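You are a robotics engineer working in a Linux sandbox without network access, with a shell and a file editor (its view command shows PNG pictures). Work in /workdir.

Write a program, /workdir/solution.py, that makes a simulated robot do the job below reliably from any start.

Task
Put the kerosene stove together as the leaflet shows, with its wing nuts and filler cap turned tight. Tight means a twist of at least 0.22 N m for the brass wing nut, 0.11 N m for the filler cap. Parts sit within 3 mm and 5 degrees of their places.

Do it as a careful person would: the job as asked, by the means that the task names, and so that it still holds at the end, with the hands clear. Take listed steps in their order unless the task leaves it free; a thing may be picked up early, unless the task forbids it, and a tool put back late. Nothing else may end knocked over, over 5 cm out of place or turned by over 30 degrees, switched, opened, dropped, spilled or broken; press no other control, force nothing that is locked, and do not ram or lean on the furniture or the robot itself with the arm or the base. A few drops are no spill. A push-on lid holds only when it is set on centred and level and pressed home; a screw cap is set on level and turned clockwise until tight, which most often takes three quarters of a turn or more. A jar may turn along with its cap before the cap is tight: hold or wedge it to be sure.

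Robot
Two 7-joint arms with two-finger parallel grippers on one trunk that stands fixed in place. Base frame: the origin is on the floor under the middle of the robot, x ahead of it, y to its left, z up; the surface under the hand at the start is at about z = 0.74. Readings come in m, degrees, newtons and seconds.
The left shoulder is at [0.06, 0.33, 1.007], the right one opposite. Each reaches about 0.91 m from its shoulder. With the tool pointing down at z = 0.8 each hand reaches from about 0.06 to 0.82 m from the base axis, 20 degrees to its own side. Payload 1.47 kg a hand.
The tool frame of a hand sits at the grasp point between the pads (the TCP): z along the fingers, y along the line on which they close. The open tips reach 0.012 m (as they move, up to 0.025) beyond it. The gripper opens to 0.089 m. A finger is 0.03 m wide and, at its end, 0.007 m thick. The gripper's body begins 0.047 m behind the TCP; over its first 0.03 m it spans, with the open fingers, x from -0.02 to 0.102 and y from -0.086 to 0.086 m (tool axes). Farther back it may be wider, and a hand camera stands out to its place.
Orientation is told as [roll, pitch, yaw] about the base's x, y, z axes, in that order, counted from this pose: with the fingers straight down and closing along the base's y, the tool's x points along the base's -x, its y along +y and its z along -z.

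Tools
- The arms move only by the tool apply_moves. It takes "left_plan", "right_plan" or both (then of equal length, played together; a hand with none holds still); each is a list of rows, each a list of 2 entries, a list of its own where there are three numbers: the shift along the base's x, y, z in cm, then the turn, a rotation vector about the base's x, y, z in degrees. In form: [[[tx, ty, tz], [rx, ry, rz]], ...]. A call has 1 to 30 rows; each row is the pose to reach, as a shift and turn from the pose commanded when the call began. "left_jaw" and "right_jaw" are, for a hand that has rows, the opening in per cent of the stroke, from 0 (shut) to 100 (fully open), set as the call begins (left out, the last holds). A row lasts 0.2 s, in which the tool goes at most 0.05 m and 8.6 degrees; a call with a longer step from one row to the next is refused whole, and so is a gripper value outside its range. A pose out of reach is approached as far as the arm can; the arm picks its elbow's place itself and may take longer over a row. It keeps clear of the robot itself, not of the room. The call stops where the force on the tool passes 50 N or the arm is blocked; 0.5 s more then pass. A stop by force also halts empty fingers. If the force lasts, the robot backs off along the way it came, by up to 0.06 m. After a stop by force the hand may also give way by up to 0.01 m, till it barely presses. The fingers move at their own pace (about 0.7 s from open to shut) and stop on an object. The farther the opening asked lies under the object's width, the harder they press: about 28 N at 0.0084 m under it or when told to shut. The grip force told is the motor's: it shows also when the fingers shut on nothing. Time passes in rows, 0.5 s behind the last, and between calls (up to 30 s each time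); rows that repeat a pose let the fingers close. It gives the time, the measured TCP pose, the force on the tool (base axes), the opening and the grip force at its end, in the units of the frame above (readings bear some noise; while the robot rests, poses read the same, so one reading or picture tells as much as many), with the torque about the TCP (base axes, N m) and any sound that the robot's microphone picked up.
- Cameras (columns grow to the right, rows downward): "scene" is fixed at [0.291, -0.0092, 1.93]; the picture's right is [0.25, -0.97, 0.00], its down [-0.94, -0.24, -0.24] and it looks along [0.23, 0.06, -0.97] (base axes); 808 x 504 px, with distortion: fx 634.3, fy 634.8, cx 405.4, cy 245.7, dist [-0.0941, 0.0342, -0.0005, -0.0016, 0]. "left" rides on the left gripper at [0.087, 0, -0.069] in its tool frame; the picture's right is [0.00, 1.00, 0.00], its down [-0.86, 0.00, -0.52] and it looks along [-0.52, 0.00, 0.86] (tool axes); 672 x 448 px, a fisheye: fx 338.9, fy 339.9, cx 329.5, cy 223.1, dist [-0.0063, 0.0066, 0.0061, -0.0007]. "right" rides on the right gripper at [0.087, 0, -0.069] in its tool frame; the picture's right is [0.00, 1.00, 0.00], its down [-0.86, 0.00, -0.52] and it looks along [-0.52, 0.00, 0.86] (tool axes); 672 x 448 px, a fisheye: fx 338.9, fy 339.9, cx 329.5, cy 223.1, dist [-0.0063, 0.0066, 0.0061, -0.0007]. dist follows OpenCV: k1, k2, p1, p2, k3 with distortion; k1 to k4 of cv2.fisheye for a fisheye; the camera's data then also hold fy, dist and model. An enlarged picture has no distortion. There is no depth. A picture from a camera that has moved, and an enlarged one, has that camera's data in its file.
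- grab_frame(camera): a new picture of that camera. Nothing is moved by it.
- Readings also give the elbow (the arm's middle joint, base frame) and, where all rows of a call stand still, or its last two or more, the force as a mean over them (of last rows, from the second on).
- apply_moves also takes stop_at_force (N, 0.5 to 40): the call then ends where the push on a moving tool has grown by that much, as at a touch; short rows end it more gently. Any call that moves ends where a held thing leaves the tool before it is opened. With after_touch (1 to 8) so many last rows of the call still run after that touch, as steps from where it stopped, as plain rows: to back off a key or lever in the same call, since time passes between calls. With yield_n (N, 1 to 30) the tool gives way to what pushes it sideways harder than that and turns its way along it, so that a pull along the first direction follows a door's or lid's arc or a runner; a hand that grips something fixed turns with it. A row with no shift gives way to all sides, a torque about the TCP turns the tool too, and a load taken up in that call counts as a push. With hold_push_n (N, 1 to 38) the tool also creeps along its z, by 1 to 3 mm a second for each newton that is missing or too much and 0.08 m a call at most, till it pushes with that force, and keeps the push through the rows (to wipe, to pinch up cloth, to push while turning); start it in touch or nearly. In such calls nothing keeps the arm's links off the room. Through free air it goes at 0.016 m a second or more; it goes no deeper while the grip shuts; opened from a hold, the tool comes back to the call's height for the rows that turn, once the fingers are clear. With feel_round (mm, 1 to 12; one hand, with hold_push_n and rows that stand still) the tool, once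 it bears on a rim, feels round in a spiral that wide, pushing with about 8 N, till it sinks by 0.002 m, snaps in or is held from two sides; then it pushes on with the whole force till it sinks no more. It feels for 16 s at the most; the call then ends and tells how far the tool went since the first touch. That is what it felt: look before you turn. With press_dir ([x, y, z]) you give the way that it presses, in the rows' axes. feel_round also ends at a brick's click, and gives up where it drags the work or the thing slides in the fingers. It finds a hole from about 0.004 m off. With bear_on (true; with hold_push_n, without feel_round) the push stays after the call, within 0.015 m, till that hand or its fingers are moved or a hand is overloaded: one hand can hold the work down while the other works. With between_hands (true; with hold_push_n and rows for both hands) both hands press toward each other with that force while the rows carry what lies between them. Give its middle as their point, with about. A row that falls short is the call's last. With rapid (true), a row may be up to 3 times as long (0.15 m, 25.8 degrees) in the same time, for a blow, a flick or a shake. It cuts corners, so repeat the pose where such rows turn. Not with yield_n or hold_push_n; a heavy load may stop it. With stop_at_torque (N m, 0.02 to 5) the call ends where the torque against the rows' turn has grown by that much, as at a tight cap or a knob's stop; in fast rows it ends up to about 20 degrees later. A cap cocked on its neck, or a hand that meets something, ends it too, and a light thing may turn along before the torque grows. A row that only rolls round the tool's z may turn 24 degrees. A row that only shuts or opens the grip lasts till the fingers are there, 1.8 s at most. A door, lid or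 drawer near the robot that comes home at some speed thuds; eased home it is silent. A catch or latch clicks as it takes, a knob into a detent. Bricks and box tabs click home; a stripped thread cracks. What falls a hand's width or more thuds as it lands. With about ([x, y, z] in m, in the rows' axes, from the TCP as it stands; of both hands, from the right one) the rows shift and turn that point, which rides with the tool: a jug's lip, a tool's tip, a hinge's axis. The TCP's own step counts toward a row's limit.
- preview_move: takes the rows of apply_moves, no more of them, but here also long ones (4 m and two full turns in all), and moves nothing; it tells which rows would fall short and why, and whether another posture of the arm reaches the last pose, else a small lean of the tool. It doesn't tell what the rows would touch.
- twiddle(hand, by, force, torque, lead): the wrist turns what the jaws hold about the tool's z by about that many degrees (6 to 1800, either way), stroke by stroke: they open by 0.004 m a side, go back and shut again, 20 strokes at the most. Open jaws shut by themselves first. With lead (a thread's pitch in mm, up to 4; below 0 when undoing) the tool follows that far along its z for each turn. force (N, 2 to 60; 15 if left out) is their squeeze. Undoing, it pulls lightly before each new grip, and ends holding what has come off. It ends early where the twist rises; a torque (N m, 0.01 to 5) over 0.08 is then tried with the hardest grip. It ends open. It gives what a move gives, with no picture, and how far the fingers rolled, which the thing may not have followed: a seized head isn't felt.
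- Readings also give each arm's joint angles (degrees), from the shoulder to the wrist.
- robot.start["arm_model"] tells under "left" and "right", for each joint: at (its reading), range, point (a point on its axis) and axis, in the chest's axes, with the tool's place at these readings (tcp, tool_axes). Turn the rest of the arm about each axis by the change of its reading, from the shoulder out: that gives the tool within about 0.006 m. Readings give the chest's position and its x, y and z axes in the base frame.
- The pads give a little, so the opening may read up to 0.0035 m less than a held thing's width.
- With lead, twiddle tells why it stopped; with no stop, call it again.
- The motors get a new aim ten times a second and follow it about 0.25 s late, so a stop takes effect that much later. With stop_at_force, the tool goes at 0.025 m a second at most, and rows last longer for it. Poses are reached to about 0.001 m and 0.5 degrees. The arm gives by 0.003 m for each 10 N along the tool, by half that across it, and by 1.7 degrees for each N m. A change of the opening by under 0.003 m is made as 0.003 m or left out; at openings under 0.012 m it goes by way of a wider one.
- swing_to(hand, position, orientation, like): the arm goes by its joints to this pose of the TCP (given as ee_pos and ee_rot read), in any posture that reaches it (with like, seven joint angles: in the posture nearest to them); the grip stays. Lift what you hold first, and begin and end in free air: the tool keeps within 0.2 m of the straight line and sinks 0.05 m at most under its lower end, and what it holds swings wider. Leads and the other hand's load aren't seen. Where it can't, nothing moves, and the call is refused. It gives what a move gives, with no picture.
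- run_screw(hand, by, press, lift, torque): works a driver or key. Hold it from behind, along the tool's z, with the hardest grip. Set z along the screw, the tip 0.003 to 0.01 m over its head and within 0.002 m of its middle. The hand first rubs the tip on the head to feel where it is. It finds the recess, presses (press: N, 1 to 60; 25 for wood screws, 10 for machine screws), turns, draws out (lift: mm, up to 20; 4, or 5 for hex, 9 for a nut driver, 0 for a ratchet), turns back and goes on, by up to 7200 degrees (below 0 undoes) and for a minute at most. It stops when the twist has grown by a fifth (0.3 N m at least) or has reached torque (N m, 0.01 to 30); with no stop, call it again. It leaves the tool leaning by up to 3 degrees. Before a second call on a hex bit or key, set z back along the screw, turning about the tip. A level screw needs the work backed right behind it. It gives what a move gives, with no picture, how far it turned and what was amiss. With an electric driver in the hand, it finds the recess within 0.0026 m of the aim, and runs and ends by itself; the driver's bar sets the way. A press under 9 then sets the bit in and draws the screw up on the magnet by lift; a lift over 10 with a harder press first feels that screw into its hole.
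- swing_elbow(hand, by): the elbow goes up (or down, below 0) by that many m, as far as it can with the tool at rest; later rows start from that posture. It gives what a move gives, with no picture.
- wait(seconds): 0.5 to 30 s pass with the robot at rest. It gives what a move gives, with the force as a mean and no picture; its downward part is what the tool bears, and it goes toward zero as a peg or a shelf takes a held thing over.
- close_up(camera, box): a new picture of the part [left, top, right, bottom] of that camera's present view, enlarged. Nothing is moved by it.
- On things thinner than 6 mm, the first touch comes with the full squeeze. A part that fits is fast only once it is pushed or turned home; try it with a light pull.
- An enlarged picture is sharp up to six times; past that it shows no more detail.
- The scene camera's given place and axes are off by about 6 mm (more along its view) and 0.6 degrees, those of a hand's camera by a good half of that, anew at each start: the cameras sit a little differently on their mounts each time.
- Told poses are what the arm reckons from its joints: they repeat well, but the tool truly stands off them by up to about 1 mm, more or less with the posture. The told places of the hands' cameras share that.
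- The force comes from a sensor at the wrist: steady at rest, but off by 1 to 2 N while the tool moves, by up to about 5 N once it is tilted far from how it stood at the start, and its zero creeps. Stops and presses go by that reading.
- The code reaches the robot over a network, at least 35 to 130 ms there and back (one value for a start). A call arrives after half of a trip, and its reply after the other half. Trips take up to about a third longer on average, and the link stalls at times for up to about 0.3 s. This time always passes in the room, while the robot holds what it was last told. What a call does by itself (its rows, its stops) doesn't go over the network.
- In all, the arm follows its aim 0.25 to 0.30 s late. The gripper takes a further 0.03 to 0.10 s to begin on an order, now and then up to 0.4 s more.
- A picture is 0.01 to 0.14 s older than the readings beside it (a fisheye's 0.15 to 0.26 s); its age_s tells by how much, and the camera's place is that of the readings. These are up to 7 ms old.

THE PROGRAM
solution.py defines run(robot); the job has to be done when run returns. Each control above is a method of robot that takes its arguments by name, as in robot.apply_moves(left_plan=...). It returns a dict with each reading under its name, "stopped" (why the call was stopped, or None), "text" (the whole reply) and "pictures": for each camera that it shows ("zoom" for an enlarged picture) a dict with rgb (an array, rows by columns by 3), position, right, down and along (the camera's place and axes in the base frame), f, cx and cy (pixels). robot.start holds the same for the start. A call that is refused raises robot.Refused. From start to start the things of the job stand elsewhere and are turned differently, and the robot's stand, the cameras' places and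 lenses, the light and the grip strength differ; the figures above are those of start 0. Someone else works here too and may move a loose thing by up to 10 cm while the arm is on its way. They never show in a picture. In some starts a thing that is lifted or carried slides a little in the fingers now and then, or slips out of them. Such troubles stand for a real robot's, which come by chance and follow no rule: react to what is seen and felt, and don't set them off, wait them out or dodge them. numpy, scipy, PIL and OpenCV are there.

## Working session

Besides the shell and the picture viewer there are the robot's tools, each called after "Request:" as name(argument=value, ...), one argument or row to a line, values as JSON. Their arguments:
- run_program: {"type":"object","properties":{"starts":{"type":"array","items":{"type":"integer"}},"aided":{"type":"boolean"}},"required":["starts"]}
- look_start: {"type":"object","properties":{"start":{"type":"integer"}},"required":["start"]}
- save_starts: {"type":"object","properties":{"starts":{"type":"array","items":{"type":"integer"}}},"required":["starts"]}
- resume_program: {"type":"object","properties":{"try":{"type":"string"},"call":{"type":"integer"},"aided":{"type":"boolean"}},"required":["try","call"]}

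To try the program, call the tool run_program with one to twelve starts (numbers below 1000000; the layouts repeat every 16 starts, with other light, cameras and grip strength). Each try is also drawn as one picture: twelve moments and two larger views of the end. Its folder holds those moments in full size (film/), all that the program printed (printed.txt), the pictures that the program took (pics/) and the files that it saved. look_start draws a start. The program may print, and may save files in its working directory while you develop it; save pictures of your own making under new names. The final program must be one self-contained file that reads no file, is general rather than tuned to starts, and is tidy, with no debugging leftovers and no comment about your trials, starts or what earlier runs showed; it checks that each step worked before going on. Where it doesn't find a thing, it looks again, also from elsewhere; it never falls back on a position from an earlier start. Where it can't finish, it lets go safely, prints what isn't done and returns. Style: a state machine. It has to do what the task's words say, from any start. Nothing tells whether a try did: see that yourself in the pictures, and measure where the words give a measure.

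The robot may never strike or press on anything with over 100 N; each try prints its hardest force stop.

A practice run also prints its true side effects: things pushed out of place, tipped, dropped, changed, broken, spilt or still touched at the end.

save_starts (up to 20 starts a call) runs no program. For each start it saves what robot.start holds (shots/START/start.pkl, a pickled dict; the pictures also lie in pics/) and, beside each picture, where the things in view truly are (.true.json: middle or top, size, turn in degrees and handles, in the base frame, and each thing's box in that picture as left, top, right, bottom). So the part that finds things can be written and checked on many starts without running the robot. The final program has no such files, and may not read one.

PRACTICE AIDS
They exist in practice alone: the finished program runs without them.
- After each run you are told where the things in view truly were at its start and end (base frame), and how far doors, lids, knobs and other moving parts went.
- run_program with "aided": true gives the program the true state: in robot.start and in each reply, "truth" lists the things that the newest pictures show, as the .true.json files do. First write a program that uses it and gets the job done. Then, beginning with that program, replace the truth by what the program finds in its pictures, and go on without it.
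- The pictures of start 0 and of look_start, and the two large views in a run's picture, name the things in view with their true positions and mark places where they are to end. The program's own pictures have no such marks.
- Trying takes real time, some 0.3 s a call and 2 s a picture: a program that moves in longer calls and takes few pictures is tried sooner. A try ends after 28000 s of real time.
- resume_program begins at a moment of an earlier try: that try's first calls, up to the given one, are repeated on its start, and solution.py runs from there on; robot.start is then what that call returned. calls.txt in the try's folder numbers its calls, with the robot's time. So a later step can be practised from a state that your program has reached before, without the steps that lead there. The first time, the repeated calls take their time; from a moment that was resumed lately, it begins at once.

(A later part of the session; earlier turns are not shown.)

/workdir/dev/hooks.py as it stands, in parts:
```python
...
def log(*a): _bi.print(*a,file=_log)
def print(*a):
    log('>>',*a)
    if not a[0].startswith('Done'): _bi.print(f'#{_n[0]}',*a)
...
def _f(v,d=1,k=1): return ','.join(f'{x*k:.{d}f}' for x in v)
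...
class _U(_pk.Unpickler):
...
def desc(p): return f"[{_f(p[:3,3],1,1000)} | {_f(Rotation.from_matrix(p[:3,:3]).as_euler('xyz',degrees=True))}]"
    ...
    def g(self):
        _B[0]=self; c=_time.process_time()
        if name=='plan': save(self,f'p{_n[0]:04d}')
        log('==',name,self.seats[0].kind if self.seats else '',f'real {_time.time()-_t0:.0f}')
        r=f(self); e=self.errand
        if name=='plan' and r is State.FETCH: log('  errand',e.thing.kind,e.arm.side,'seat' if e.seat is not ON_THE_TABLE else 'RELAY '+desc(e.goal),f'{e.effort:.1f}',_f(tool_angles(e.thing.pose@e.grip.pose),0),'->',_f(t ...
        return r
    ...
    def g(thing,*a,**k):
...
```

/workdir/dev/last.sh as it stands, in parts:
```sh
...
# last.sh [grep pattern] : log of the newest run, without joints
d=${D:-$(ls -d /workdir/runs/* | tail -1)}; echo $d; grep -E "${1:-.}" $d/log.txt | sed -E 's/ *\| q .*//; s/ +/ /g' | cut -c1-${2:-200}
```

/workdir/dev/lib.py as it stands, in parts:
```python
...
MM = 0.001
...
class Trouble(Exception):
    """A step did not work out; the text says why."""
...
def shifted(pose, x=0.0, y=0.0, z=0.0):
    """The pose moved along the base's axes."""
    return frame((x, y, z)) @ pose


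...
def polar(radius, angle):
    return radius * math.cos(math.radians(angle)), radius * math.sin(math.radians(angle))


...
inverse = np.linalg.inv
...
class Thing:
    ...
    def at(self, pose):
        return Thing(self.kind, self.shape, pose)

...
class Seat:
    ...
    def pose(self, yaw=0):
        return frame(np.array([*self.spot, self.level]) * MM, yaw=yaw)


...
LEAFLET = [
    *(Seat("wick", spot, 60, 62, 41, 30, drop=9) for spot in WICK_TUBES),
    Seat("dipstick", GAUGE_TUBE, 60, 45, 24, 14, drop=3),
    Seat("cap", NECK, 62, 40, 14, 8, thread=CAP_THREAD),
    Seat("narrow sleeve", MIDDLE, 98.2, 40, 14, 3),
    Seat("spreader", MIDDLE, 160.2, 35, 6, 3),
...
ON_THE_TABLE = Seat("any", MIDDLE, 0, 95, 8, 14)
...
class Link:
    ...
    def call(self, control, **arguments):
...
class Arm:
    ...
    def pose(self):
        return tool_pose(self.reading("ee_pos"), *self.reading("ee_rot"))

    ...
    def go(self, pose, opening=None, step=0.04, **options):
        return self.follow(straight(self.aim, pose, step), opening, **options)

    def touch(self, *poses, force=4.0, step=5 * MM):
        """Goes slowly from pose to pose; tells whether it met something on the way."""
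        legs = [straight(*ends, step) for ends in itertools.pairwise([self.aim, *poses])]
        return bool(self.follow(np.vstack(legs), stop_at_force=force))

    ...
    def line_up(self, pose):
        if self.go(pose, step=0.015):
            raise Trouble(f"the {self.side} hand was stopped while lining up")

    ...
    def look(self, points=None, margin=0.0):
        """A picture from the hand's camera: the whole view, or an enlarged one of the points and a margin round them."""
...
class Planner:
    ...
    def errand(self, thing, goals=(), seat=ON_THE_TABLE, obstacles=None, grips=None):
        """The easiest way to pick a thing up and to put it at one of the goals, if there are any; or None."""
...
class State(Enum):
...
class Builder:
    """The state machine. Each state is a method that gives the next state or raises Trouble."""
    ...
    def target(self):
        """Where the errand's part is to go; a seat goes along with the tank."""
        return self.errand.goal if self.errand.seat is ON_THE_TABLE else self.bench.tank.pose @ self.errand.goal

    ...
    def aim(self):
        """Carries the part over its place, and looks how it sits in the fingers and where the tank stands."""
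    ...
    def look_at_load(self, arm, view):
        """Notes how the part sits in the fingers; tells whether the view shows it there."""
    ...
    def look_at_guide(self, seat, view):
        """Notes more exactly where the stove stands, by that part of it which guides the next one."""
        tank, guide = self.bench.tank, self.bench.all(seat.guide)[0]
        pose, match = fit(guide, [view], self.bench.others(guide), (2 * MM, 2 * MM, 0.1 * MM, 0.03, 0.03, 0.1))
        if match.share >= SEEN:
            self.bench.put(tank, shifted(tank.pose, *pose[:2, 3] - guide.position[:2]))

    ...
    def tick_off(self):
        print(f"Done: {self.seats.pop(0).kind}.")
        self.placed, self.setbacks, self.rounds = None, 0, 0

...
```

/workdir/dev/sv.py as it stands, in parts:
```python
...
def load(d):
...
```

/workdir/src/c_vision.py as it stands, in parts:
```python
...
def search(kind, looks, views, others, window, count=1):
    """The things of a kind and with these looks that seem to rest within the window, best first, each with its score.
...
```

```bash
cd /workdir; python dev/ins.py '.' runs/04[56]_* > /tmp/ins.txt; python - <<'E'
import re,collections,numpy as np
S=collections.defaultdict(list)
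for l in open('/tmp/ins.txt'):
    k=l.split()[2]; g=re.search(r'g\(([\d.]+),(\d+)\)(\S+)',l); n=int(re.search(r'\| n (\d+)',l)[1])
    if g: S[k].append((float(g[1]),int(g[2]),np.hypot(*map(float,g[3].split(','))),n))
for k,v in S.items():
    v=np.array(v); print(k,len(v),'share',np.percentile(v[:,0],[0,10,50]).round(2),'count',np.percentile(v[:,1],[0,10,50]),'shift',np.percentile(v[:,2],[50,90,100]).round(1),'multi',(v[:,3]>1).sum())
E
grep -vE '\| n 1 ' /tmp/ins.txt | grep -v plate | sed -E 's/s\([^ ]+ //' | cut -c1-190
```

```text
wick 142 share [0.64 0.79 0.87] count [106. 119. 301.] shift [0.9 1.5 2.3] multi 1
dipsti 22 share [0.46 0.53 0.68] count [19.  26.4 38. ] shift [1.  2.  2.9] multi 1
cap 22 share [0.81 0.84 0.9 ] count [19.  40.1 49. ] shift [0.8 1.3 1.4] multi 0
narrow 21 share [0.82 0.85 0.88] count [275. 276. 302.] shift [0.8 1.3 1.6] multi 0
spread 21 share [0.33 0.79 0.87] count [ 59. 104. 134.] shift [0.8 1.4 1.8] multi 0
wide 20 share [0.39 0.85 0.91] count [179.  250.6 330.5] shift [1.  1.4 2.1] multi 0
chimne 20 share [0.46 0.7  0.8 ] count [ 97.  136.3 167.5] shift [0.6 1.  2.1] multi 0
plate 19 share [0.49 0.62 0.8 ] count [16.  22.8 39. ] shift [1.  2.  2.2] multi 4
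nut 58 share [0.5  0.87 0.98] count [ 6. 23. 41.] shift [0.7 1.6 2.3] multi 20
pan 16 share [0.65 0.73 0.89] count [153.  178.5 224. ] shift [1.1 1.7 1.8] multi 0
045_76 #497 nut le l(.96,165)0.4,0.4,0.3/-0.1,-0.1,0.0 g(.98,41)1.1,-0.8 | n 3 dP [  0.1   1.5 -16.7] dF 0.5 dT 0.06 
045_77 #548 nut le l(.95,164)0.1,-0.1,0.0/0.3,0.1,0.1 g(1.00,42)-0.2,0.6 | n 3 dP [  0.2   0.8 -18.7] dF 0.3 dT 0.05 
045_78 #587 nut le l(.91,157)0.7,-0.0,0.6/0.0,-0.3,2.3 g(.95,40)1.1,-0.3 | n 3 dP [ -1.    1.8 -17.2] dF 1.1 dT 0.08 
045_78 #690 nut le l(.91,159)0.0,0.0,0.0/-0.4,-0.4,-0.0 g(.71,30)-0.4,-0.9 | n 14 dP [  3.    2.8 -18.3] dF 0.7 dT 0.09 
045_81 #624 nut le l(.95,148)0.3,0.1,0.2/-0.3,0.1,0.2 g(.92,23)-0.5,-0.7 | n 3 dP [  1.3   1.1 -16.8] dF 0.3 dT 0.03 
045_83 #132 wick l l(.75,64)0.4,0.2,0.2/-0.4,0.2,-0.1 l(.91,77)-5.3,0.3,-5.7/-0.3,-9.7,-0.1 g(.88,113)-0.6,-0.5 | n 14 dP [ -2.    1.8 -17.4] dF -1.7 dT 0.09 
045_83 #417 nut le l(.96,147)0.0,-0.1,0.1/0.2,0.3,0.1 g(.60,6)-0.1,-0.4 | n 3 dP [  0.7  -1.  -18.8] dF 0.9 dT 0.04 
045_84 #423 nut le l(.93,166)0.3,0.0,0.1/0.3,0.3,0.5 g(1.00,42)0.7,0.1 | n 3 dP [ -0.9   0.1 -17.3] dF 0.5 dT 0.03 
045_85 #186 dipsti l(.68,51)1.4,-0.4,-0.2/0.5,1.2,-0.5 l(.81,62)6.6,-0.4,-9.5/0.3,26.4,-0.4 g(.65,123)-1.9,-1.5 | n 2 dP [  1.1   2.3 -27.1] dF 0.1 dT 0.05 
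045_86 #538 nut le l(.93,152)-0.1,-0.0,-0.1/0.3,-0.2,0.0 g(1.00,33)-0.4,-0.0 | n 3 dP [ -0.1   0.6 -18.4] dF 0.4 dT 0.04 
045_86 #888 nut le l(.93,165)0.1,0.3,0.0/-0.2,0.1,0.1 g(1.00,42)0.6,1.7 | n 16 dP [-2.5 -4.3 -0.3] dF 0.0 dT 0.0 recover
046_88 #512 nut ri l(.94,160)0.1,-0.1,0.1/-0.3,-0.1,-0.2 g(1.00,42)0.2,-0.5 | n 3 dP [  0.2  -0.4 -17.9] dF 0.9 dT 0.05 
046_95 #405 nut le l(.94,162)1.7,0.3,1.6/-0.0,0.9,0.3 g(.98,41)0.2,0.6 | n 4 dP [ 0.4  2.2 -3.4] dF 2.4 dT 0.05 recover
046_95 #480 nut le l(.93,143)0.6,0.3,0.4/-0.5,-0.2,0.1 g(.79,31)-0.1,0.8 | n 16 dP [-3.5 -0.3 -3.3] dF 0.0 dT 0.0 recover
046_95 #530 nut le l(.88,135)-0.1,0.7,-0.2/-3.9,1.4,1.0 g(.88,35)0.2,0.4 | n 16 dP [-4.8 -1.1  0.4] dF 0.0 dT 0.0 recover
046_95 #594 nut le l(.90,160)0.3,0.0,0.3/-0.0,-0.0,0.1 g(.95,40)-0.5,0.7 | n 16 dP [-4.5 -2.9 -0.6] dF 0.0 dT 0.0 recover
046_95 #644 nut le l(.96,156)1.2,0.2,1.9/0.3,-0.1,2.1 g(.90,38)0.3,0.7 | n 16 dP [-4.6 -2.5  0.6] dF 0.0 dT 0.0 recover
046_95 #708 nut le l(.95,168)1.7,0.3,1.2/0.7,-0.2,-0.4 g(.91,30)-2.0,-0.8 | n 16 dP [ 3.9  0.6 -0.9] dF 0.0 dT 0.0 recover
046_95 #758 nut le l(.94,170)0.2,0.1,2.5/1.0,-0.5,-0.8 g(.50,21)1.5,-0.7 | n 16 dP [ 5.   0.8 -1. ] dF 0.0 dT 0.0 recover
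046_95 #822 nut le l(.92,159)-0.1,-0.0,0.0/0.1,-0.2,0.6 g(1.00,42)-2.2,-0.6 | n 16 dP [ 4.6 -0.3 -0.3] dF 0.0 dT 0.0 recover
046_97 #666 nut le l(.93,138)0.0,0.2,0.1/-0.3,-0.1,0.1 g(1.00,28)-0.1,-1.3 | n 5 dP [  0.5   0.4 -18.1] dF 0.6 dT 0.06 
046_99 #460 nut le l(.99,151)0.3,0.3,0.2/-0.1,0.2,0.2 g(.87,20)0.2,-0.4 | n 2 dP [ -1.2  -0.9 -17.1] dF 0.3 dT 0.09 
```

```bash
cd /workdir; cat > dev/pk.py <<'E'
import re,sys,numpy as np
V=lambda l,k:np.array(re.search(rf' {k}(-?\d\S+)',l)[1].split(','),float)
for a in sys.argv[1:]:
    d,n=a.split(':'); L=open(f'/workdir/runs/{d[:3]}_start{d[4:]}/log.txt').read().splitlines()
    i=next(i for i,l in enumerate(L) if l.startswith(f'#{n} ')); p0=V(L[i],'P'); out=[]; up=L[i]
    for l in L[i:]:
        if not l.startswith('#'): break
        if 'force=' in l: q=V(l,'P')-p0; out.append(f"({q[0]:.1f},{q[1]:.1f}){-q[2]-6:.1f}"+('' if 'force on' in l else '*'))
    print(a,'P',p0,'R',V(L[i],'R'),' '.join(out))
E
python dev/pk.py 045_76:497 045_77:548 045_78:587 045_78:690 045_81:624 045_83:417 045_84:423 045_86:538 045_86:888 046_88:512 046_95:405 046_95:480 046_95:594 046_95:822 046_97:666 046_99:460
```

```text
045_76:497 P [486.7 300.9 985.3] R [  0.1 -10.  -53.2] (1.0,0.5)0.4 (1.4,0.0)-0.5 (-0.3,1.2)5.6* (0.1,1.5)10.7
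045_77:548 P [519.1 138.8 984.7] R [-1.000e-01 -1.000e-01  1.218e+02] (-0.2,0.1)2.6 (-0.9,1.5)2.3 (0.2,0.5)6.4* (0.2,0.8)12.7
045_78:587 P [577.5 298.  987.1] R [ -0.1  -9.6 -61.6] (-0.7,0.4)0.5 (0.5,-1.6)-0.6 (-1.1,2.0)7.2* (-1.0,1.8)11.2
045_78:690 P [561.9 133.6 984.6] R [-0.7  0.4 56. ] (0.2,0.0)0.6 (2.8,1.2)1.4 (-1.6,-1.7)0.7 (0.6,1.0)0.7 (0.9,-2.0)0.8 (-1.0,0.1)0.7 (2.5,-0.3)0.7 (2.0,2.7)2.6 (-0.9,-3.0)0.8 (-2.1,-2.1)0.7 (3.1,1.3)1.6 (-1.8,0.8)0.9 (3.0,-1.5)0.7 (3.3,2.8)6.4* (3.0,2.8)12.3
045_81:624 P [364.5 -74.3 984.7] R [  -0.5    9.9 -118. ] (0.5,-0.3)-0.1 (-0.6,-1.9)-0.8 (1.4,1.6)5.5* (1.3,1.1)10.8
045_83:417 P [819.6 150.5 989.1] R [ -0.7  30.3 165.9] (0.2,-0.6)1.8 (-1.7,1.5)0.8 (0.7,-0.6)6.9* (0.7,-1.0)12.8
045_84:423 P [595.4  44.3 983.4] R [ 1.000e-01 -8.000e-01  1.775e+02] (-0.8,-0.6)0.7 (-2.0,0.3)0.6 (-0.8,0.4)6.3* (-0.9,0.1)11.3
045_86:538 P [687.6 127.7 986.9] R [   0.4   10.5 -179.7] (-0.1,0.0)2.2 (-1.2,0.1)2.7 (0.1,0.6)5.4* (-0.1,0.6)12.4
045_86:888 P [542.2  46.3 983.8] R [-0.2 -0.4 59.3] (0.3,0.2)1.3 (0.1,0.9)1.3 (-1.0,-1.0)1.2 (-1.0,0.3)3.0 (0.2,-0.6)1.9 (-1.5,-0.2)1.3 (0.7,-0.1)1.0 (-0.3,2.5)0.0 (-0.4,-2.3)0.3 (-2.8,-2.0)0.1 (1.9,1.8)0.1 (-1.6,0.5)1.2 (1.3,-1.0)0.5 (1.6,3.6)0.1 (-2.6,-4.4)0.1
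046_88:512 P [456.1  97.8 984.1] R [-1.000e-01 -1.000e-01  1.205e+02] (-0.4,0.4)1.9 (-1.0,1.8)0.0 (0.4,-0.8)6.2* (0.2,-0.4)11.9
046_95:405 P [655.1  94.6 986.9] R [ -0.4 -10.6  26.4] (-0.2,-0.2)-1.8 (1.1,0.7)-2.4 (-2.2,-1.1)-0.3 (0.4,2.2)-2.6
046_95:480 P [648.4  89.9 990.8] R [-0.6 -9.6 25.9] (0.0,1.5)4.5 (2.4,2.6)2.8 (-2.4,1.0)2.9 (0.1,3.3)3.0 (-0.5,-0.6)2.8 (-0.8,3.3)3.1 (0.9,0.5)3.0 (2.4,4.6)3.1 (-1.8,-1.3)2.9 (-2.8,1.9)2.7 (2.8,2.1)3.1 (-1.4,3.9)2.8 (0.8,-0.8)3.0 (4.2,4.1)3.2 (-3.6,-0.4)2.8
046_95:594 P [653.7  94.7 986.2] R [  0.  -10.1  26.3] (0.2,-0.5)0.3 (0.5,0.6)0.2 (-1.9,-2.2)0.4 (-0.6,1.6)0.1 (-0.5,-3.1)0.1 (-2.1,0.7)-2.4 (1.1,-1.8)-2.4 (1.0,2.4)-2.3 (-2.1,-3.2)-2.5 (-4.0,-0.3)-2.5 (2.7,-0.3)-2.2 (-1.7,1.9)-2.5 (0.8,-3.6)-2.4 (3.4,1.7)-2.4 (-4.6,-3.1)-2.3
046_95:822 P [650.7  92.8 983.3] R [-2.000e-01  1.000e-01  1.771e+02] (0.4,-0.8)0.4 (-1.6,0.2)0.3 (1.8,0.3)0.3 (-0.4,-2.0)0.1 (1.4,1.2)0.2 (0.7,-1.3)0.4 (-0.3,0.9)0.7 (-2.8,-1.2)0.1 (3.3,1.4)0.1 (2.5,-1.9)0.1 (-2.1,1.6)0.1 (0.3,-3.2)0.2 (0.3,3.3)0.3 (-4.2,0.1)-0.1 (4.5,-0.3)0.2
046_97:666 P [365.3 -74.7 986.2] R [   0.    10.2 -118.7] (1.0,-0.5)1.5 (-0.9,-1.2)0.2 (1.5,0.9)1.7 (1.1,-0.1)1.5 (0.4,0.8)6.3* (0.5,0.4)12.1
046_99:460 P [698.9 158.3 986.8] R [  -0.3   20.1 -179.5] (0.0,-0.4)1.0 (-1.4,-0.8)5.3* (-1.2,-0.9)11.1
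```

```bash
cd /workdir; grep -l feel_round -r dev bak 2>/dev/null; grep -l "round=" runs/*/log.txt 2>/dev/null | head; ls dev bak; ls runs | tr '\n' ' ' | cut -c1-1500; du -sh runs; df -h /workdir | tail -1; ls *.md 2>/dev/null
```

```text
bak:
src_031
src_ctx10_start
src_ctx11
src_ctx12
src_ctx5
src_ctx7
src_ctx8a
src_ctx9_start

dev:
ba.py
build.sh
cal.py
cal2.py
cal33.pk
cal34.pk
cal35.pk
cal36.pk
cal38.pk
cal39.pk
cal40.pk
cal43.pk
cal44.pk
cal45.pk
cal46.pk
cal47.pk
col.py
conf.py
dbg.pk
dbg1.py
det.py
e1.py
e10.py
e11.py
e12.py
e13.py
e14.py
e15.py
e16.py
e17.py
e18.py
e2.py
e20.py
e21.py
e22.py
e23.py
e24.py
e25.py
e26.py
e3.py
e4.py
e5.py
e6.py
e7.py
e8.py
e9.py
ed.py
fitdip.py
fitprof.py
fitw.py
fitw2.py
gv.py
hooks.py
ins.py
kin.py
last.sh
lay.py
lay2.py
layout0.pk
layout1.pk
layout10.pk
layout11.pk
layout2.pk
layout3.pk
layout33.pk
layout34.pk
layout35.pk
layout36.pk
layout38.pk
layout39.pk
layout4.pk
layout40.pk
layout43.pk
layout44.pk
layout45.pk
layout46.pk
layout47.pk
layout5.pk
layout6.pk
layout64.pk
layout65.pk
layout66.pk
layout67.pk
layout68.pk
layout69.pk
layout7.pk
layout70.pk
layout71.pk
layout72.pk
layout73.pk
layout74.pk
layout75.pk
layout76.pk
layout77.pk
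layout78.pk
layout79.pk
layout8.pk
layout80.pk
layout81.pk
layout82.pk
layout83.pk
layout84.pk
layout85.pk
layout86.pk
layout87.pk
layout9.pk
lib.py
m1.txt
m2.txt
map.py
mock.py
mockf.py
mont.py
nuts.py
o.png
old_task.py
pecks.py
pk.py
pv.py
reg.py
rv.py
seg.sh
slips.py
st.py
sv.py
t.py
t1.py
t2.py
t5.py
things_030_start5.pk
things_031_start33.pk
things_031_start34.pk
things_031_start35.pk
things_031_start36.pk
things_031_start38.pk
things_031_start39.pk
things_031_start40.pk
things_031_start43.pk
things_031_start44.pk
things_031_start45.pk
things_031_start46.pk
things_031_start47.pk
top.py
tw.py
v_.py
vis.py
xlib.py
002_start0 003_start0 004_start0 005_start0 006_start0 007_start0 008_start0 009_start0 010_start0 011_start0 012_start0 013_start0 014_start16 014_start17 014_start18 014_start19 014_start20 014_start21 014_start22 014_start23 014_start24 014_start25 014_start26 014_start27 015_start0 016_start0 017_start0 018_start0 019_start0 020_start0 021_start0 022_start0 023_start0 024_start0 025_start0 026_start0 027_start0 028_start0 028_start5 030_start5 031_start33 031_start34 031_start35 031_start36 031_start38 031_start39 031_start40 031_start43 031_start44 031_start45 031_start46 031_start47 032_start33 032_start35 033_start33 033_start36 034_start33 034_start36 035_start33 035_start40 036_start49 036_start50 036_start51 036_start52 036_start54 036_start55 036_start59 036_start60 036_start61 036_start62 037_start49 037_start50 038_start50 038_start52 039_start49 039_start50 039_start52 039_start59 040_start50 040_start61 041_start50 042_start64 042_start65 042_start66 042_start67 042_start68 042_start69 042_start70 042_start71 042_start72 042_start73 042_start74 042_start75 043_start66 043_start70 044_start68 044_start73 045_start76 045_start77 045_start78 045_start79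 045_start80 045_start81 045_start82 045_start83 045_start84 045_start85 045_start86 045_start87 046_start88 046_start89 046_start90 046_start91 046_start92 046_start93 046_start94 046_start95 046_start96 046_start97 046_start98 046_start99 
5.3G	runs
/dev/vda        252G  6.8G   75G   9% /
```

```bash
cd /workdir; cat dev/e26.py; cat dev/build.sh; cat dev/ed.py; sed -n 1,200p dev/mock.py
```

```text
_next=Planner.next_errand; _fin=Builder.finish
TODO={}
def next_errand(self,seat):
    for th in self.bench.loose(seat.kind):
        for slant in TODO.get(seat.kind,[])[:1]:
            if abs(slant-lean(th.pose))<100 and getattr(th,'laid',0)<1+(seat.kind=='cap') and all(getattr(o,'laid',0)==0 for o in self.bench.loose(seat.kind) if o is not th):
                for up in (0.005,0.015,0.028):
                    goals=np.array([frame(s+(0,0,up),yaw=y)@resting(th.kind,slant) for s in self.spots(th)[:3] for y in range(0,360,30)])
                    e=self.errand(th,goals)
                    if e: TODO[seat.kind].pop(0); th.laid=getattr(th,'laid',0)+1; log('LAY',th.kind,slant,up); return e
                if not getattr(th,'rel',0) and seat.kind!='wick':
                    th.rel=1; e=self.relay(th)
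                    if e: return e
    if seat.kind=='wick':
        loose=self.bench.loose; self.bench.loose=lambda k:[t for t in loose(k) if not t.standing] or loose(k)
        try: return _next(self,seat)
        finally: del self.bench.loose
    return _next(self,seat)
Planner.next_errand=next_errand
_confirm=Builder.confirm
def confirm(self,thing):
    if self.lost: thing.laid=getattr(self.lost,'laid',0)
    return _confirm(self,thing)
Builder.confirm=confirm
def finish(self):
    if self.seats and not any(a.load for a in self.arms):
        print('SKIP',self.seats[0].kind); k=self.seats[0].kind
        if self.missing(k): PARTS[k]-=1
        self.tick_off(); return State.PLAN
    return _fin(self)
Builder.finish=finish
Builder.tighten=lambda self:(self.tick_off(),State.PLAN)[1]
PATIENCE=6
import warnings; warnings.simplefilter('ignore')
def run(robot):
    TODO.update({'wick':[35],'cap':[85,165],'spreader':[88],'wide sleeve':[80],'nut':[88,85,88]})
    b=Builder(robot); b.seats=[LEAFLET[0],*LEAFLET[7:11],*LEAFLET[12:16]]; b.run()
#!/bin/bash
# build.sh extra.py : library + experiment
cd /workdir
cat src/[a-y]_*.py > dev/lib.py
cat dev/lib.py "$@" > solution.py
def sub(path, old, new, count=1):
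    path='/workdir/'+path
    s=open(path).read()
    assert s.count(old)>=1, (path, old[:70])
    assert count!=1 or s.count(old)==1, ('multi', path, old[:70])
    open(path,'w').write(s.replace(old,new))
def between(path, start, end, new):
    path='/workdir/'+path
    s=open(path).read()
    assert s.count(start)==1, ('start', s.count(start), start)
    i=s.index(start); j=s.index(end,i+1) if end else len(s)
    open(path,'w').write(s[:i]+new+s[j:])
G,P,V,A,B,L,T=('src/'+n+'.py' for n in 'a_geometry b_parts c_vision d_arm e_bench f_planner g_task'.split())
# offline planning bench: ideal arms
import sys, pickle, json, time, os
sys.path.insert(0,'/workdir/dev')
from lib import *
np.set_printoptions(precision=3,suppress=True,linewidth=170)
class Fake:
    class Refused(Exception): pass
    def __init__(s,start): s.start=start
def put(b,a,pose,w=None):
    a.aim=pose; b.link.readings[a.side+'_ee_pos']=pose[:3,3]; b.link.readings[a.side+'_ee_rot']=tool_angles(pose)
    if w is not None: b.link.readings[a.side+'_width']=w
def layout(s):
    b=Builder(Fake(pickle.load(open(f'/workdir/shots/0/start.pkl','rb')))); B=b.bench
    B.things=[Thing(k,SHAPES[k],p) for k,p in pickle.load(open(f'/workdir/dev/layout{s}.pk','rb'))]
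    if not B.all('wick'): B.things+=[Thing('wick',SHAPES['wick'],B.all('rack')[0].pose@frame(np.array(h)*MM)) for h in RACK_HOLES]
    for w in B.all('wick'): B.holders[w]=B.all('rack')[0]
    for a in b.arms: put(b,a,a.rest_pose)
    B.stake_out(footprint(*B.things))
    return b
def route(B,a,goal,w): return B.route(a,np.array([a.aim,goal]),lambda p:B.clearance(p,w,B.obstacles(a),a.load))
def play(b,name):
    B=b.bench; out=[]; cpu=0; n=0
    while b.seats and n<40:
        seat=b.seats[0]; t0=time.time(); n+=1
        try: e=b.planner.fetch_tank_near() or b.planner.next_errand(seat)
        except Trouble as t:
            out.append(f'FAIL {t}'); b.seats.pop(0)
            if 'tank' in str(t): break
            [B.forget(x) for x in B.loose(seat.kind)[:1]]; continue
        a,th=e.arm,e.thing; t1=time.time()-t0
        for o in b.arms:
            if o is not a: put(b,o,o.rest_pose)
        h=shifted(th.pose@e.grip.pose,z=e.grip.lift); r1=route(B,a,h,e.grip.opening); put(b,a,h,e.grip.width)
        a.load=Load(th,inverse(e.grip.pose),e.grip); h2=shifted(e.goal@e.grip.pose,z=e.seat.hover*MM); r2=route(B,a,h2,e.grip.width) if not e.grip.draws else 1; a.load=None
        put(b,a,h2,e.grip.release); d=length(e.goal[:2,3]-th.position[:2]); B.put(th,e.goal); B.holders.pop(th,None)
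        tilt=180-lean(h)
        o=f"{th.kind[:4]}:{a.side[0]}{e.effort:.1f}"+(f"/{tilt:.0f}°" if tilt>2 else '')+(f">{180-lean(h2):.0f}°" if abs(180-lean(h2)-tilt)>2 else '')+('' if r1 is not None and r2 is not None else ' NOROUTE')+(f' cpu{t1:.0f}' if t1>3 else '')
        if e.seat is ON_THE_TABLE: o=f'[{o} by {d*1000:.0f}]'
        else:
            B.holders[th]=B.tank; b.seats.pop(0)
            if seat.thread:
                try: a,hi,lo=b.planner.turning_room(th,th.position+(0,0,(seat.thread.slack+seat.thread.tips+2)*MM+0.024),seat.thread); o+=f'({a.side[0]}{hi-lo:.0f})'
                except Trouble as t: o+=' FAIL turn'
        out.append(o)
    print(name,' '.join(out),flush=True)
if __name__=='__main__':
    for s in map(int,sys.argv[1:]): play(layout(s),s)
```

```bash
cd /workdir; cat > dev/e27.py <<'E'

import warnings; warnings.simplefilter('ignore')
_insert=Builder.insert
def insert(self):
    thing,arm,seat=self.errand.thing,self.errand.arm,self.errand.seat
    if seat is not ON_THE_TABLE and not getattr(thing,'tried',0):
        thing.tried=1
        for k,(r,h) in enumerate(((1.5,0),(2,120),(3,240),(3.5,60),(4.5,170))):
            home=self.target@inverse(arm.load.pose); off=polar(r*MM,h); force=(8,6,8,10,8)[k]
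            log('TRY',thing.kind,r,h,force,'home',desc(shifted(home,z=seat.entry*MM)))
            arm.line_up(shifted(home,*off,(seat.entry+6)*MM))
            arm.touch(shifted(home,*off,(seat.entry-4)*MM),step=2*MM)
            rep=arm.link.call('apply_moves',**{arm.side+'_plan':[[[0,0,0],[0,0,0]]]*2},hold_push_n=force,feel_round=5,press_dir=[0,0,-1])
            log('TEXT',[l for l in rep['text'].splitlines() if not l.startswith(('left','right','chest','time'))],rep['stopped'])
            log('GOT',_f(arm.pose[:3,3]-home[:3,3],1,1000))
            arm.aim=arm.pose
            arm.go(shifted(arm.aim,z=home[2,3]+seat.hover*MM-arm.aim[2,3]),step=0.008)
            if not arm.holding: raise Trouble('lost')
            thing.pose=arm.pose@arm.load.pose
            v=arm.look(np.vstack([thing.skin,thing.at(shifted(self.target,z=seat.entry*MM)).skin])); self.look_at_load(arm,v); self.look_at_guide(seat,v)
    return _insert(self)
Builder.insert=insert
Builder.tighten=lambda self:(self.tick_off(),State.PLAN)[1]
def run(robot):
    b=Builder(robot); b.seats=[LEAFLET[0],LEAFLET[6],*LEAFLET[12:15]]; b.run()
E
dev/build.sh dev/hooks.py dev/e27.py; python dev/mock.py 68 73 | cut -c1-400
```

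```text
68 wick:l2.3/10° wick:l2.4 wick:l2.4 wick:l2.4 wick:r2.1/10° wick:r1.7/10° [dips:l7.3 cpu4 by 749] dips:r9.4/30°>53° cap:l0.9(r75) narr:r0.2 spre:r0.4 wide:r2.0 chim:l1.5 [nut:r1.6 by 194] [plat:l3.3>8° by 114] plat:l0.9/19° nut:l1.2(l220) nut:l2.0(l220) nut:r2.9(l220) pan :r0.0
73 wick:l0.8 wick:l0.9 wick:l0.9 wick:l1.0 wick:l1.0 wick:l1.0 dips:l9.0/30°>53° cap:l1.1 NOROUTE(l75) narr:r3.5/20° spre:r4.8/30° wide:l1.4 chim:l1.5 [nut:r2.2 by 263] [plat:l1.5>8° by 142] plat:l0.9/24°>17° nut:l2.1(l220) nut:l1.6/10°(l220) nut:r2.0/10°(l220) pan :l0.5
```

Request:
run_program(
  starts=[89,94],
)

```text
start 89: the program ran to its end; ended at 696 s after 319 calls; force stops 3, the hardest at 50 N; side effects: none; picture: runs/047_start89/film.png
truly, at the start (base frame, m): stove tank middle [0.575, 0.2, 0.845], turned -90.0 degrees; stove wick middle [0.406, 0.577, 0.778], turned -86.0 degrees; stove wick middle [0.408, 0.545, 0.778], turned -86.0 degrees; stove wick middle [0.41, 0.513, 0.778], turned -86.0 degrees; stove wick middle [0.412, 0.481, 0.778], turned -86.0 degrees; stove wick middle [0.414, 0.449, 0.778], turned -86.0 degrees; stove wick middle [0.416, 0.417, 0.778], turned -86.0 degrees; fuel dipstick middle [0.477, 0.528, 0.746], turned 81.0 degrees; narrow flame sleeve middle [0.517, -0.271, 0.774], turned 130.0 degrees; flame spreader middle [0.645, -0.268, 0.754], turned 37.0 degrees; wide flame sleeve middle [0.398, -0.212, 0.779], turned 161.0 degrees; stove chimney middle [0.457, -0.006, 0.782], turned -85.0 degrees; stove top plate middle [0.68, 0.489, 0.746], turned -25.0 degrees; pan ring middle [0.65, -0.073, 0.76], turned -80.0 degrees; brass wing nut middle [0.419, 0.255, 0.749], turned 142.0 degrees; brass wing nut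 middle [0.498, -0.202, 0.749], turned 154.0 degrees
truly, at the end (base frame, m): stove tank middle [0.585, 0.213, 0.845], turned -87.0 degrees; stove wick middle [0.587, 0.179, 0.83], turned 106.0 degrees; stove wick middle [0.409, 0.545, 0.778], turned -86.0 degrees; stove wick middle [0.411, 0.513, 0.778], turned -86.0 degrees; stove wick middle [0.413, 0.481, 0.778], turned -86.0 degrees; stove wick middle [0.416, 0.449, 0.778], turned -86.0 degrees; stove wick middle [0.418, 0.417, 0.778], turned -86.0 degrees; fuel dipstick middle [0.637, 0.134, 0.826], turned 138.0 degrees; narrow flame sleeve middle [0.517, -0.271, 0.774], turned 130.0 degrees; flame spreader middle [0.645, -0.268, 0.754], turned 37.0 degrees; wide flame sleeve middle [0.398, -0.212, 0.779], turned 161.0 degrees; stove chimney middle [0.457, -0.006, 0.782], turned -85.0 degrees; stove top plate middle [0.587, 0.209, 0.911], turned -74.0 degrees; pan ring middle [0.65, -0.073, 0.76], turned -80.0 degrees; brass wing nut middle [0.372, -0.092, 0.749], turned -150.0 degrees; brass wing nut middle [0.498, -0.202, 0.749], turned 154.0 degrees
#203 Setback: lost.
#230 Setback: the right hand was stopped on its way (stopped in row 5 (right hand): the force on the tool passed its limit at 50 N (the readings are from after the stop); the commanded pose is now the measured one).
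#232 Looking again for the plate.
#256 Looking again for the plate.
#273 Setback: the right hand was stopped on its way (stopped in row 6 (right hand): the force on the tool passed its limit at 50 N (the readings are from after the stop); the commanded pose is now the measured one).
#275 Looking again for the plate.
#299 Looking again for the plate.
#316 Setback: the right hand was stopped on its way (stopped in row 6 (right hand): the force on the tool passed its limit at 50 N (the readings are from after the stop); the commanded pose is now the measured one).
#319 Not done: plate, nut, nut.

start 94: the program ran to its end; ended at 719 s after 347 calls; force stops 3, the hardest at 58 N; side effects: none; picture: runs/047_start94/film.png
truly, at the start (base frame, m): stove tank middle [0.653, 0.205, 0.845], turned -92.0 degrees; stove wick middle [0.411, 0.544, 0.778], turned -93.0 degrees; stove wick middle [0.41, 0.512, 0.778], turned -93.0 degrees; stove wick middle [0.408, 0.48, 0.778], turned -93.0 degrees; stove wick middle [0.406, 0.448, 0.778], turned -93.0 degrees; stove wick middle [0.405, 0.416, 0.778], turned -93.0 degrees; stove wick middle [0.403, 0.384, 0.778], turned -93.0 degrees; fuel dipstick middle [0.387, 0.653, 0.746], turned -76.0 degrees; narrow flame sleeve middle [0.557, -0.304, 0.774], turned -111.0 degrees; flame spreader middle [0.669, -0.262, 0.754], turned 165.0 degrees; wide flame sleeve middle [0.48, -0.134, 0.779], turned 87.0 degrees; stove chimney middle [0.434, 0.031, 0.782], turned -94.0 degrees; stove top plate middle [0.606, 0.599, 0.746], turned 174.0 degrees; pan ring middle [0.651, -0.027, 0.76], turned -93.0 degrees; brass wing nut middle [0.697, 0.364, 0.749], turned 173.0 degrees; brass wing nut middle [0.451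, 0.18, 0.749], turned 140.0 degrees
truly, at the end (base frame, m): stove tank middle [0.613, 0.221, 0.845], turned -95.0 degrees; stove wick middle [0.609, 0.188, 0.83], turned 60.0 degrees; stove wick middle [0.41, 0.512, 0.778], turned -93.0 degrees; stove wick middle [0.408, 0.48, 0.778], turned -93.0 degrees; stove wick middle [0.406, 0.448, 0.778], turned -93.0 degrees; stove wick middle [0.405, 0.416, 0.778], turned -93.0 degrees; stove wick middle [0.403, 0.384, 0.778], turned -93.0 degrees; fuel dipstick middle [0.653, 0.136, 0.826], turned 160.0 degrees; narrow flame sleeve middle [0.557, -0.304, 0.774], turned -111.0 degrees; flame spreader middle [0.669, -0.262, 0.754], turned 165.0 degrees; wide flame sleeve middle [0.48, -0.134, 0.779], turned 87.0 degrees; stove chimney middle [0.434, 0.031, 0.782], turned -94.0 degrees; stove top plate middle [0.611, 0.221, 0.91], turned 144.0 degrees; pan ring middle [0.651, -0.027, 0.76], turned -93.0 degrees; brass wing nut middle [0.396, 0.143, 0.749], turned -90.0 degrees; brass wing nut middle [0.591, -0.192, 0.749], turned 180.0 degrees
#228 Setback: lost.
#258 Setback: the right hand was stopped on its way (stopped in row 6 (right hand): the force on the tool passed its limit at 50 N (the readings are from after the stop); the commanded pose is now the measured one).
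#260 Looking again for the plate.
#284 Looking again for the plate.
#301 Setback: the right hand was stopped on its way (stopped in row 6 (right hand): the force on the tool passed its limit at 50 N (the readings are from after the stop); the commanded pose is now the measured one).
#303 Looking again for the plate.
#327 Looking again for the plate.
#344 Setback: the right hand was stopped on its way (stopped in row 7 (right hand): the force on the tool passed its limit at 58 N (the readings are from after the stop); the commanded pose is now the measured one).
#347 Not done: plate, nut, nut.
```

```bash
cd /workdir; for d in runs/047_*; do cp -al $d/pics $d/kept; grep -E "^TRY|^TEXT|^GOT|round=|look_at_load|look_at_guide" $d/log.txt | sed -E 's/ *\| q .*//; s/ n=.*dir=\[0, 0, -1\]//; s/ home.*//; s/fit look_at_guide tank/g/; s/find_held look_at_load/l/' | cut -c1-260 | awk '/^TRY/{printf "\n"} {printf "%s ",$0}' | cut -c1-520; echo; done
```

```text
  l wick M(0.93,62) d-1.1,-0.3,-0.3 r-0.4,-0.3,-0.0 s0.3   g M(0.40,180) d-0.6,0.1,-0.0 r-0.0,0.0,-0.0 s-0.0 
TRY wick 1.5 0 8 #69 t169 l2 P572.7,163.5,871.8 R-1.4,0.7,89.0 F0.5,-1.2,0.7 T0.06,0.14,0.06 w8.0/28 it sank and bears again, o TEXT ['the left tool went since the first touch: [-0.0031, -0.0005, -0.0005]', 'stopped in row 2 (left hand): it sank and bears again, or is held from two sides; the commanded pose is now the measured one'] stopped in row 2 (left hand): it sank and bears again GOT -3.1,-0.6,1.9   l wick M(0.85,73) d-4.5,-0.0,2.2 r0.4,-6.0,0.0 s-0.2   g M(0.36,158) d-0.8,0.0,0.0 r-0.0,0.0,-0.0 s0.0 
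TRY wick 2 120 6 #74 t182 l2 P574.5,168.6,891.4 R0.7,6.0,89.7 F-0.3,-1.2,-2.0 T0.00,0.00,-0.02 w8.0/28 it sank and bears again, o TEXT ['the left tool went since the first touch: [-0.0009, -0.0015, -0.0066]', 'stopped in row 2 (left hand): it sank and bears again, or is held from two sides; the commanded pose is now the measured one'] stopped in row 2 (left hand): it sank and bears again GOT -2.6,0.7,18.9   l wick M(0.80,69) d-3.5,0.1,-0.5 r0.3,-7.7,0.0 s-0.5   g M(0.34,131) d-0.5,-0.2,0.0 r0.0,-0.0,-0.0 s0.0 
TRY wick 3 240 8 #79 t205 l2 P583.7,163.2,905.9 R-0.2,7.2,90.5 F0.7,1.5,6.7 T0.10,0.03,-0.02 w8.0/28 TEXT ['the left tool went since the first touch: [0.0072, -0.0047, -0.0051]'] None GOT 6.7,-7.5,36.3   l wick M(0.75,63) d-5.9,-0.2,0.0 r0.7,-6.1,0.0 s-0.5   g M(0.38,81) d-1.0,0.3,0.0 r0.0,-0.0,-0.0 s0.0 
TRY wick 3.5 60 10 #84 t216 l2 P574.2,164.9,871.9 R0.8,5.3,89.6 F0.8,-1.1,0.7 T0.07,0.03,-0.06 w7.7/28 it sank and bears again, o TEXT ['the left tool went since the first touch: [-0.0022, -0.0036, -0.0223]', 'stopped in row 2 (left hand): it sank and bears again, or is held from two sides; the commanded pose is now the measured one'] stopped in row 2 (left hand): it sank and bears again GOT -3.1,-1.6,1.4   l wick M(0.90,61) d-8.7,-0.3,0.0 r0.0,-4.8,-0.0 s-0.1   g M(0.38,128) d-1.0,-0.1,0.0 r-0.0,-0.0,-0.0 s0.0 
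TRY wick 4.5 170 8 #89 t233 l2 P571.9,164.6,871.1 R-1.3,5.0,89.0 F1.2,0.5,0.8 T0.07,0.00,0.00 w7.7/28 it sank and bears again, o TEXT ['the left tool went since the first touch: [-0.0012, 0.0003, -0.0001]', 'stopped in row 2 (left hand): it sank and bears again, or is held from two sides; the commanded pose is now the measured one'] stopped in row 2 (left hand): it sank and bears again, GOT -4.4,2.6,0.3   l wick M(0.85,62) d-8.1,-0.1,-1.5 r0.5,-9.7,0.0 s-0.1   g M(0.35,143) d-0.9,0.3,0.0 r0.0,0.0,-0.0 s0.1   g M(0.
TRY dipstick 1.5 0 8 #120 t297 l2 P605.2,95.1,847.6 R-1.6,53.7,-123.3 F-4.9,-5.3,8.0 T0.07,-0.10,0.00 w14.3/28 TEXT ['the left tool went since the first touch: [-0.0043, -0.0013, -0.0013]'] None GOT -2.7,-1.4,-0.9   l dipstick M(0.98,84) d-2.8,0.8,-4.8 r-0.6,-7.6,-1.1 s1.2   g M(0.55,26) d-1.1,0.2,-0.0 r0.0,-0.0,-0.0 s-0.0 
TRY dipstick 2 120 6 #125 t308 l2 P605.5,94.7,844.3 R-1.5,61.6,-122.3 F0.2,-0.4,1.1 T0.06,-0.04,0.03 w14.3/28 it sank and bears again, o TEXT ['the left tool went since the first touch: [-0.0009, -0.0027, -0.0241]', 'stopped in row 2 (left hand): it sank and bears again, or is held from two sides; the commanded pose is now the measured one'] stopped in row 2 (left hand): it sank and bears again GOT -1.5,-1.7,-1.1   l dipstick M(0.90,78) d-3.8,0.1,-3.8 r0.1,-8.2,-0.0 s1.3   g M(0.45,24) d0.2,-0.5,0.0 r0.0,-0.0,0.0 s
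TRY dipstick 3 240 8 #130 t332 l2 P603.9,95.0,843.0 R0.0,62.2,-122.7 F1.4,-2.1,6.8 T0.14,-0.16,0.00 w14.3/28 TEXT ['the left tool went since the first touch: [-0.0012, 0.0015, -0.0011]'] None GOT -2.5,-0.3,-3.4   l dipstick M(0.90,82) d-2.4,0.4,-8.5 r-0.4,-10.7,-0.8 s0.6   g M(0.42,20) d0.1,0.5,0.0 r-0.0,-0.0,0.0 s0.0 
TRY dipstick 3.5 60 10 #135 t356 l2 P614.3,105.5,840.2 R-5.1,64.6,-124.5 F1.6,0.6,3.1 T0.10,-0.03,0.10 w14.3/28 TEXT ['the left tool went since the first touch: [0.0045, 0.0022, -0.0018]'] None GOT 6.6,8.5,-1.9   l dipstick M(0.97,96) d-5.2,-0.3,-12.3 r0.4,-19.2,1.0 s0.6   g M(0.22,11) d2.2,0.5,-0.0 r-0.0,0.0,0.0 s-0.0 
TRY dipstick 4.5 170 8 #140 t368 l2 P603.0,90.6,843.9 R5.2,74.2,-115.9 F1.8,-0.1,0.5 T0.02,-0.04,0.05 w14.3/28 it sank and bears again, o TEXT ['the left tool went since the first touch: [0.0028, -0.0046, -0.0174]', 'stopped in row 2 (left hand): it sank and bears again, or is held from two sides; the commanded pose is now the measured one'] stopped in row 2 (left hand): it sank and bears again, GOT -3.2,-5.3,4.1   l dipstick M(0.95,95) d-4.2,0.1,-10.7 r0.2,-16.8,0.4 s1.1   g M(0.35,22) d0.2,0.3,0.0 r-0.0,0.0,-0.0 
TRY plate 1.5 0 8 #197 t487 l2 P618.5,269.1,947.1 R-22.4,-1.6,148.6 F-0.1,-1.8,-1.8 T0.23,-0.16,0.06 w57.7/26 it sank and bears again, o TEXT ['the left tool went since the first touch: [-0.0003, -0.0009, -0.0163]', 'stopped in row 2 (left hand): it sank and bears again, or is held from two sides; the commanded pose is now the measured one'] stopped in row 2 (left hand): it sank and bears again GOT 1.7,-1.0,1.4   l plate M(0.83,141) d-0.0,-3.2,-7.2 r-5.8,1.0,-0.5 s0.0   g M(0.77,296) d0.0,0.1,0.0 r0.0,0.0,0.0 s0.1 
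TRY plate 2 120 6 #202 t508 l2 P611.3,254.6,939.7 R-22.3,-1.4,149.1 F-3.3,-5.5,1.2 T1.06,-0.67,0.10 w13.3/25 the held thing left the to TEXT ['the left tool went since the first touch: [-0.0045, -0.0144, -0.008]', 'stopped in row 2 (left hand): the held thing left the tool; the commanded pose is now the measured one'] stopped in row 2 (left hand): the held thing left the tool; the commanded po GOT -5.3,-13.4,-6.9 

  l wick M(0.77,55) d0.0,0.1,-0.6 r-0.4,1.1,-0.0 s-0.4   g M(0.93,447) d-0.7,0.3,0.0 r0.0,-0.0,0.0 s0.1 
TRY wick 1.5 0 8 #87 t199 l2 P611.1,180.1,872.2 R-1.4,-1.1,86.4 F-2.2,-0.4,0.6 T0.02,0.13,-0.01 w7.7/28 it sank and bears again, o TEXT ['the left tool went since the first touch: [-0.0023, -0.0008, -0.0005]', 'stopped in row 2 (left hand): it sank and bears again, or is held from two sides; the commanded pose is now the measured one'] stopped in row 2 (left hand): it sank and bears again GOT -1.4,-0.7,2.1   l wick M(0.81,56) d0.3,0.3,-0.5 r-0.9,1.1,0.0 s0.7   g M(0.91,450) d-0.7,-0.2,0.1 r0.0,0.0,-0.2 s0.4 
TRY wick 2 120 6 #92 t214 l2 P611.6,179.8,872.3 R-0.5,-2.6,85.9 F0.4,-1.1,0.4 T0.04,0.06,-0.02 w7.7/28 it sank and bears again, o TEXT ['the left tool went since the first touch: [0.0002, -0.0036, -0.0194]', 'stopped in row 2 (left hand): it sank and bears again, or is held from two sides; the commanded pose is now the measured one'] stopped in row 2 (left hand): it sank and bears again, GOT 0.2,-1.2,2.1   l wick M(0.90,72) d0.8,0.4,-0.7 r-0.6,1.8,-0.0 s1.4   g M(0.93,456) d-0.5,-0.9,0.0 r0.0,0.0,-0.2 s0.0 
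TRY wick 3 240 8 #97 t236 l2 P609.4,171.0,908.5 R-1.5,-1.6,85.9 F2.5,-0.5,6.6 T0.07,-0.08,-0.02 w7.7/28 TEXT ['the left tool went since the first touch: [-0.0006, -0.0061, -0.0022]'] None GOT -2.0,-8.7,38.5   l wick M(0.87,74) d-1.8,0.0,-0.1 r-0.0,-1.5,-0.0 s-0.4   g M(0.91,329) d0.1,0.5,0.0 r0.0,0.0,-0.1 s0.1 
TRY wick 3.5 60 10 #102 t247 l2 P613.2,180.2,872.8 R2.4,-2.2,85.4 F0.7,-1.1,1.0 T0.04,-0.04,0.01 w7.7/29 it sank and bears again, o TEXT ['the left tool went since the first touch: [0.0014, -0.0046, -0.0193]', 'stopped in row 2 (left hand): it sank and bears again, or is held from two sides; the commanded pose is now the measured one'] stopped in row 2 (left hand): it sank and bears again, GOT 1.3,-1.3,2.2   l wick M(0.90,72) d-0.2,-0.4,0.0 r0.7,-0.3,0.0 s-0.1   g M(0.92,452) d-0.0,-0.3,0.0 r0.0,0.0,-0.2 s0.1 
TRY wick 4.5 170 8 #107 t259 l2 P611.6,184.8,892.4 R-0.7,0.1,85.7 F0.8,-0.4,0.1 T0.04,-0.02,-0.02 w7.7/28 it sank and bears again, o TEXT ['the left tool went since the first touch: [0.0024, 0.0029, -0.0161]', 'stopped in row 2 (left hand): it sank and bears again, or is held from two sides; the commanded pose is now the measured one'] stopped in row 2 (left hand): it sank and bears again,  GOT -0.7,3.6,21.6   l wick M(0.90,69) d1.0,-0.2,-0.1 r0.5,1.3,-0.0 s0.2   g M(0.94,468) d0.1,0.4,0.1 r0.0,0.0,-0.2 s0.3   g M(
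TRY dipstick 1.5 0 8 #133 t304 l2 P643.1,111.6,849.8 R0.2,-50.0,56.0 F1.0,-3.3,0.7 T0.22,0.10,0.27 w14.4/28 it sank and bears again, o TEXT ['the left tool went since the first touch: [-0.0019, -0.0012, -0.0242]', 'stopped in row 2 (left hand): it sank and bears again, or is held from two sides; the commanded pose is now the measured one'] stopped in row 2 (left hand): it sank and bears again GOT -0.0,-0.6,0.1   l dipstick M(0.82,59) d0.6,-0.3,-0.2 r-0.0,0.7,0.0 s0.5   g M(0.78,186) d0.6,0.8,0.3 r0.0,-0.0,-0.0 s0.2
TRY dipstick 2 120 6 #138 t315 l2 P642.1,112.5,850.0 R-1.7,-49.7,56.7 F1.4,-3.4,0.5 T0.25,0.08,0.27 w14.4/28 it sank and bears again, o TEXT ['the left tool went since the first touch: [-0.0006, -0.0022, -0.024]', 'stopped in row 2 (left hand): it sank and bears again, or is held from two sides; the commanded pose is now the measured one'] stopped in row 2 (left hand): it sank and bears again, GOT -1.3,-0.8,0.6   l dipstick M(0.89,66) d-1.8,-0.4,1.9 r-0.2,-5.3,0.3 s-0.4   g M(0.79,183) d-0.7,-1.3,0.0 r0.0,-0.0,0.1 
TRY dipstick 3 240 8 #143 t328 l2 P639.4,105.0,851.6 R-0.1,-44.1,57.0 F1.2,-2.4,0.9 T0.27,0.12,0.23 w14.4/28 it sank and bears again, o TEXT ['the left tool went since the first touch: [-0.0035, -0.0059, -0.0243]', 'stopped in row 2 (left hand): it sank and bears again, or is held from two sides; the commanded pose is now the measured one'] stopped in row 2 (left hand): it sank and bears again GOT -4.1,-8.8,0.3   l dipstick M(0.73,53) d-0.2,0.2,-0.0 r-0.1,-0.1,0.1 s0.5   g M(0.81,197) d-0.2,-0.0,-0.0 r0.0,-0.0,0.0 
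TRY dipstick 3.5 60 10 #148 t341 l2 P643.0,110.7,849.3 R0.4,-49.1,55.9 F1.4,-2.8,1.3 T0.28,0.10,0.28 w14.4/28 it sank and bears again, o TEXT ['the left tool went since the first touch: [-0.0018, -0.0035, -0.0243]', 'stopped in row 2 (left hand): it sank and bears again, or is held from two sides; the commanded pose is now the measured one'] stopped in row 2 (left hand): it sank and bears again GOT 0.2,-1.0,0.1   l dipstick M(0.72,51) d-0.4,-0.3,0.0 r-0.1,-0.4,0.2 s0.1   g M(0.76,182) d0.8,0.9,0.2 r0.0,-0.0,0.0 s0.
TRY dipstick 4.5 170 8 #153 t354 l2 P641.7,111.3,848.8 R-1.2,-49.9,56.6 F1.0,-3.9,1.2 T0.23,0.05,0.26 w14.4/28 it sank and bears again, o TEXT ['the left tool went since the first touch: [0.0027, -0.0019, -0.0246]', 'stopped in row 2 (left hand): it sank and bears again, or is held from two sides; the commanded pose is now the measured one'] stopped in row 2 (left hand): it sank and bears again, GOT -1.5,-1.6,-0.4   l dipstick M(0.76,55) d-0.5,-0.3,-0.2 r0.6,-0.1,-0.7 s0.0   g M(0.81,186) d-0.9,-0.8,-0.0 r0.0,-0.0,
TRY plate 1.5 0 8 #217 t497 l2 P663.1,291.9,942.9 R-16.3,0.3,144.5 F-1.5,0.5,5.7 T0.10,0.09,-0.02 w57.6/26 TEXT ['the left tool went since the first touch: [-0.0023, 0.0056, -0.0052]'] None GOT -1.1,5.5,-5.1   l plate M(0.72,130) d1.9,-1.6,-6.6 r-3.6,0.6,-0.6 s-0.0   g M(0.32,90) d1.2,0.0,0.0 r0.0,0.0,-0.0 s0.1 
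TRY plate 2 120 6 #222 t510 l2 P661.1,291.0,951.1 R-19.1,-0.4,144.1 F0.9,-1.3,-0.5 T0.28,-0.07,0.10 w56.3/23 it sank and bears again, o TEXT ['the left tool went since the first touch: [-0.0007, 0.0035, -0.0144]', 'stopped in row 2 (left hand): it sank and bears again, or is held from two sides; the commanded pose is now the measured one'] stopped in row 2 (left hand): it sank and bears again, GOT -2.4,4.5,4.7   l plate M(0.80,136) d-2.3,-5.5,-17.6 r-10.8,8.4,-0.4 s0.1   g M(0.33,23) d1.5,0.6,-0.0 r0.0,0.0,-0.0 s-0
TRY plate 3 240 8 #227 t528 l2 P659.9,280.0,958.4 R-28.3,-7.4,147.8 F0.4,-2.6,-0.8 T0.39,-0.14,0.12 w32.3/7 it sank and bears again, o TEXT ['the left tool went since the first touch: [-0.0035, -0.0025, -0.008]', 'stopped in row 2 (left hand): it sank and bears again, or is held from two sides; the commanded pose is now the measured one'] stopped in row 2 (left hand): it sank and bears again, GOT -4.2,-4.8,13.0 
```

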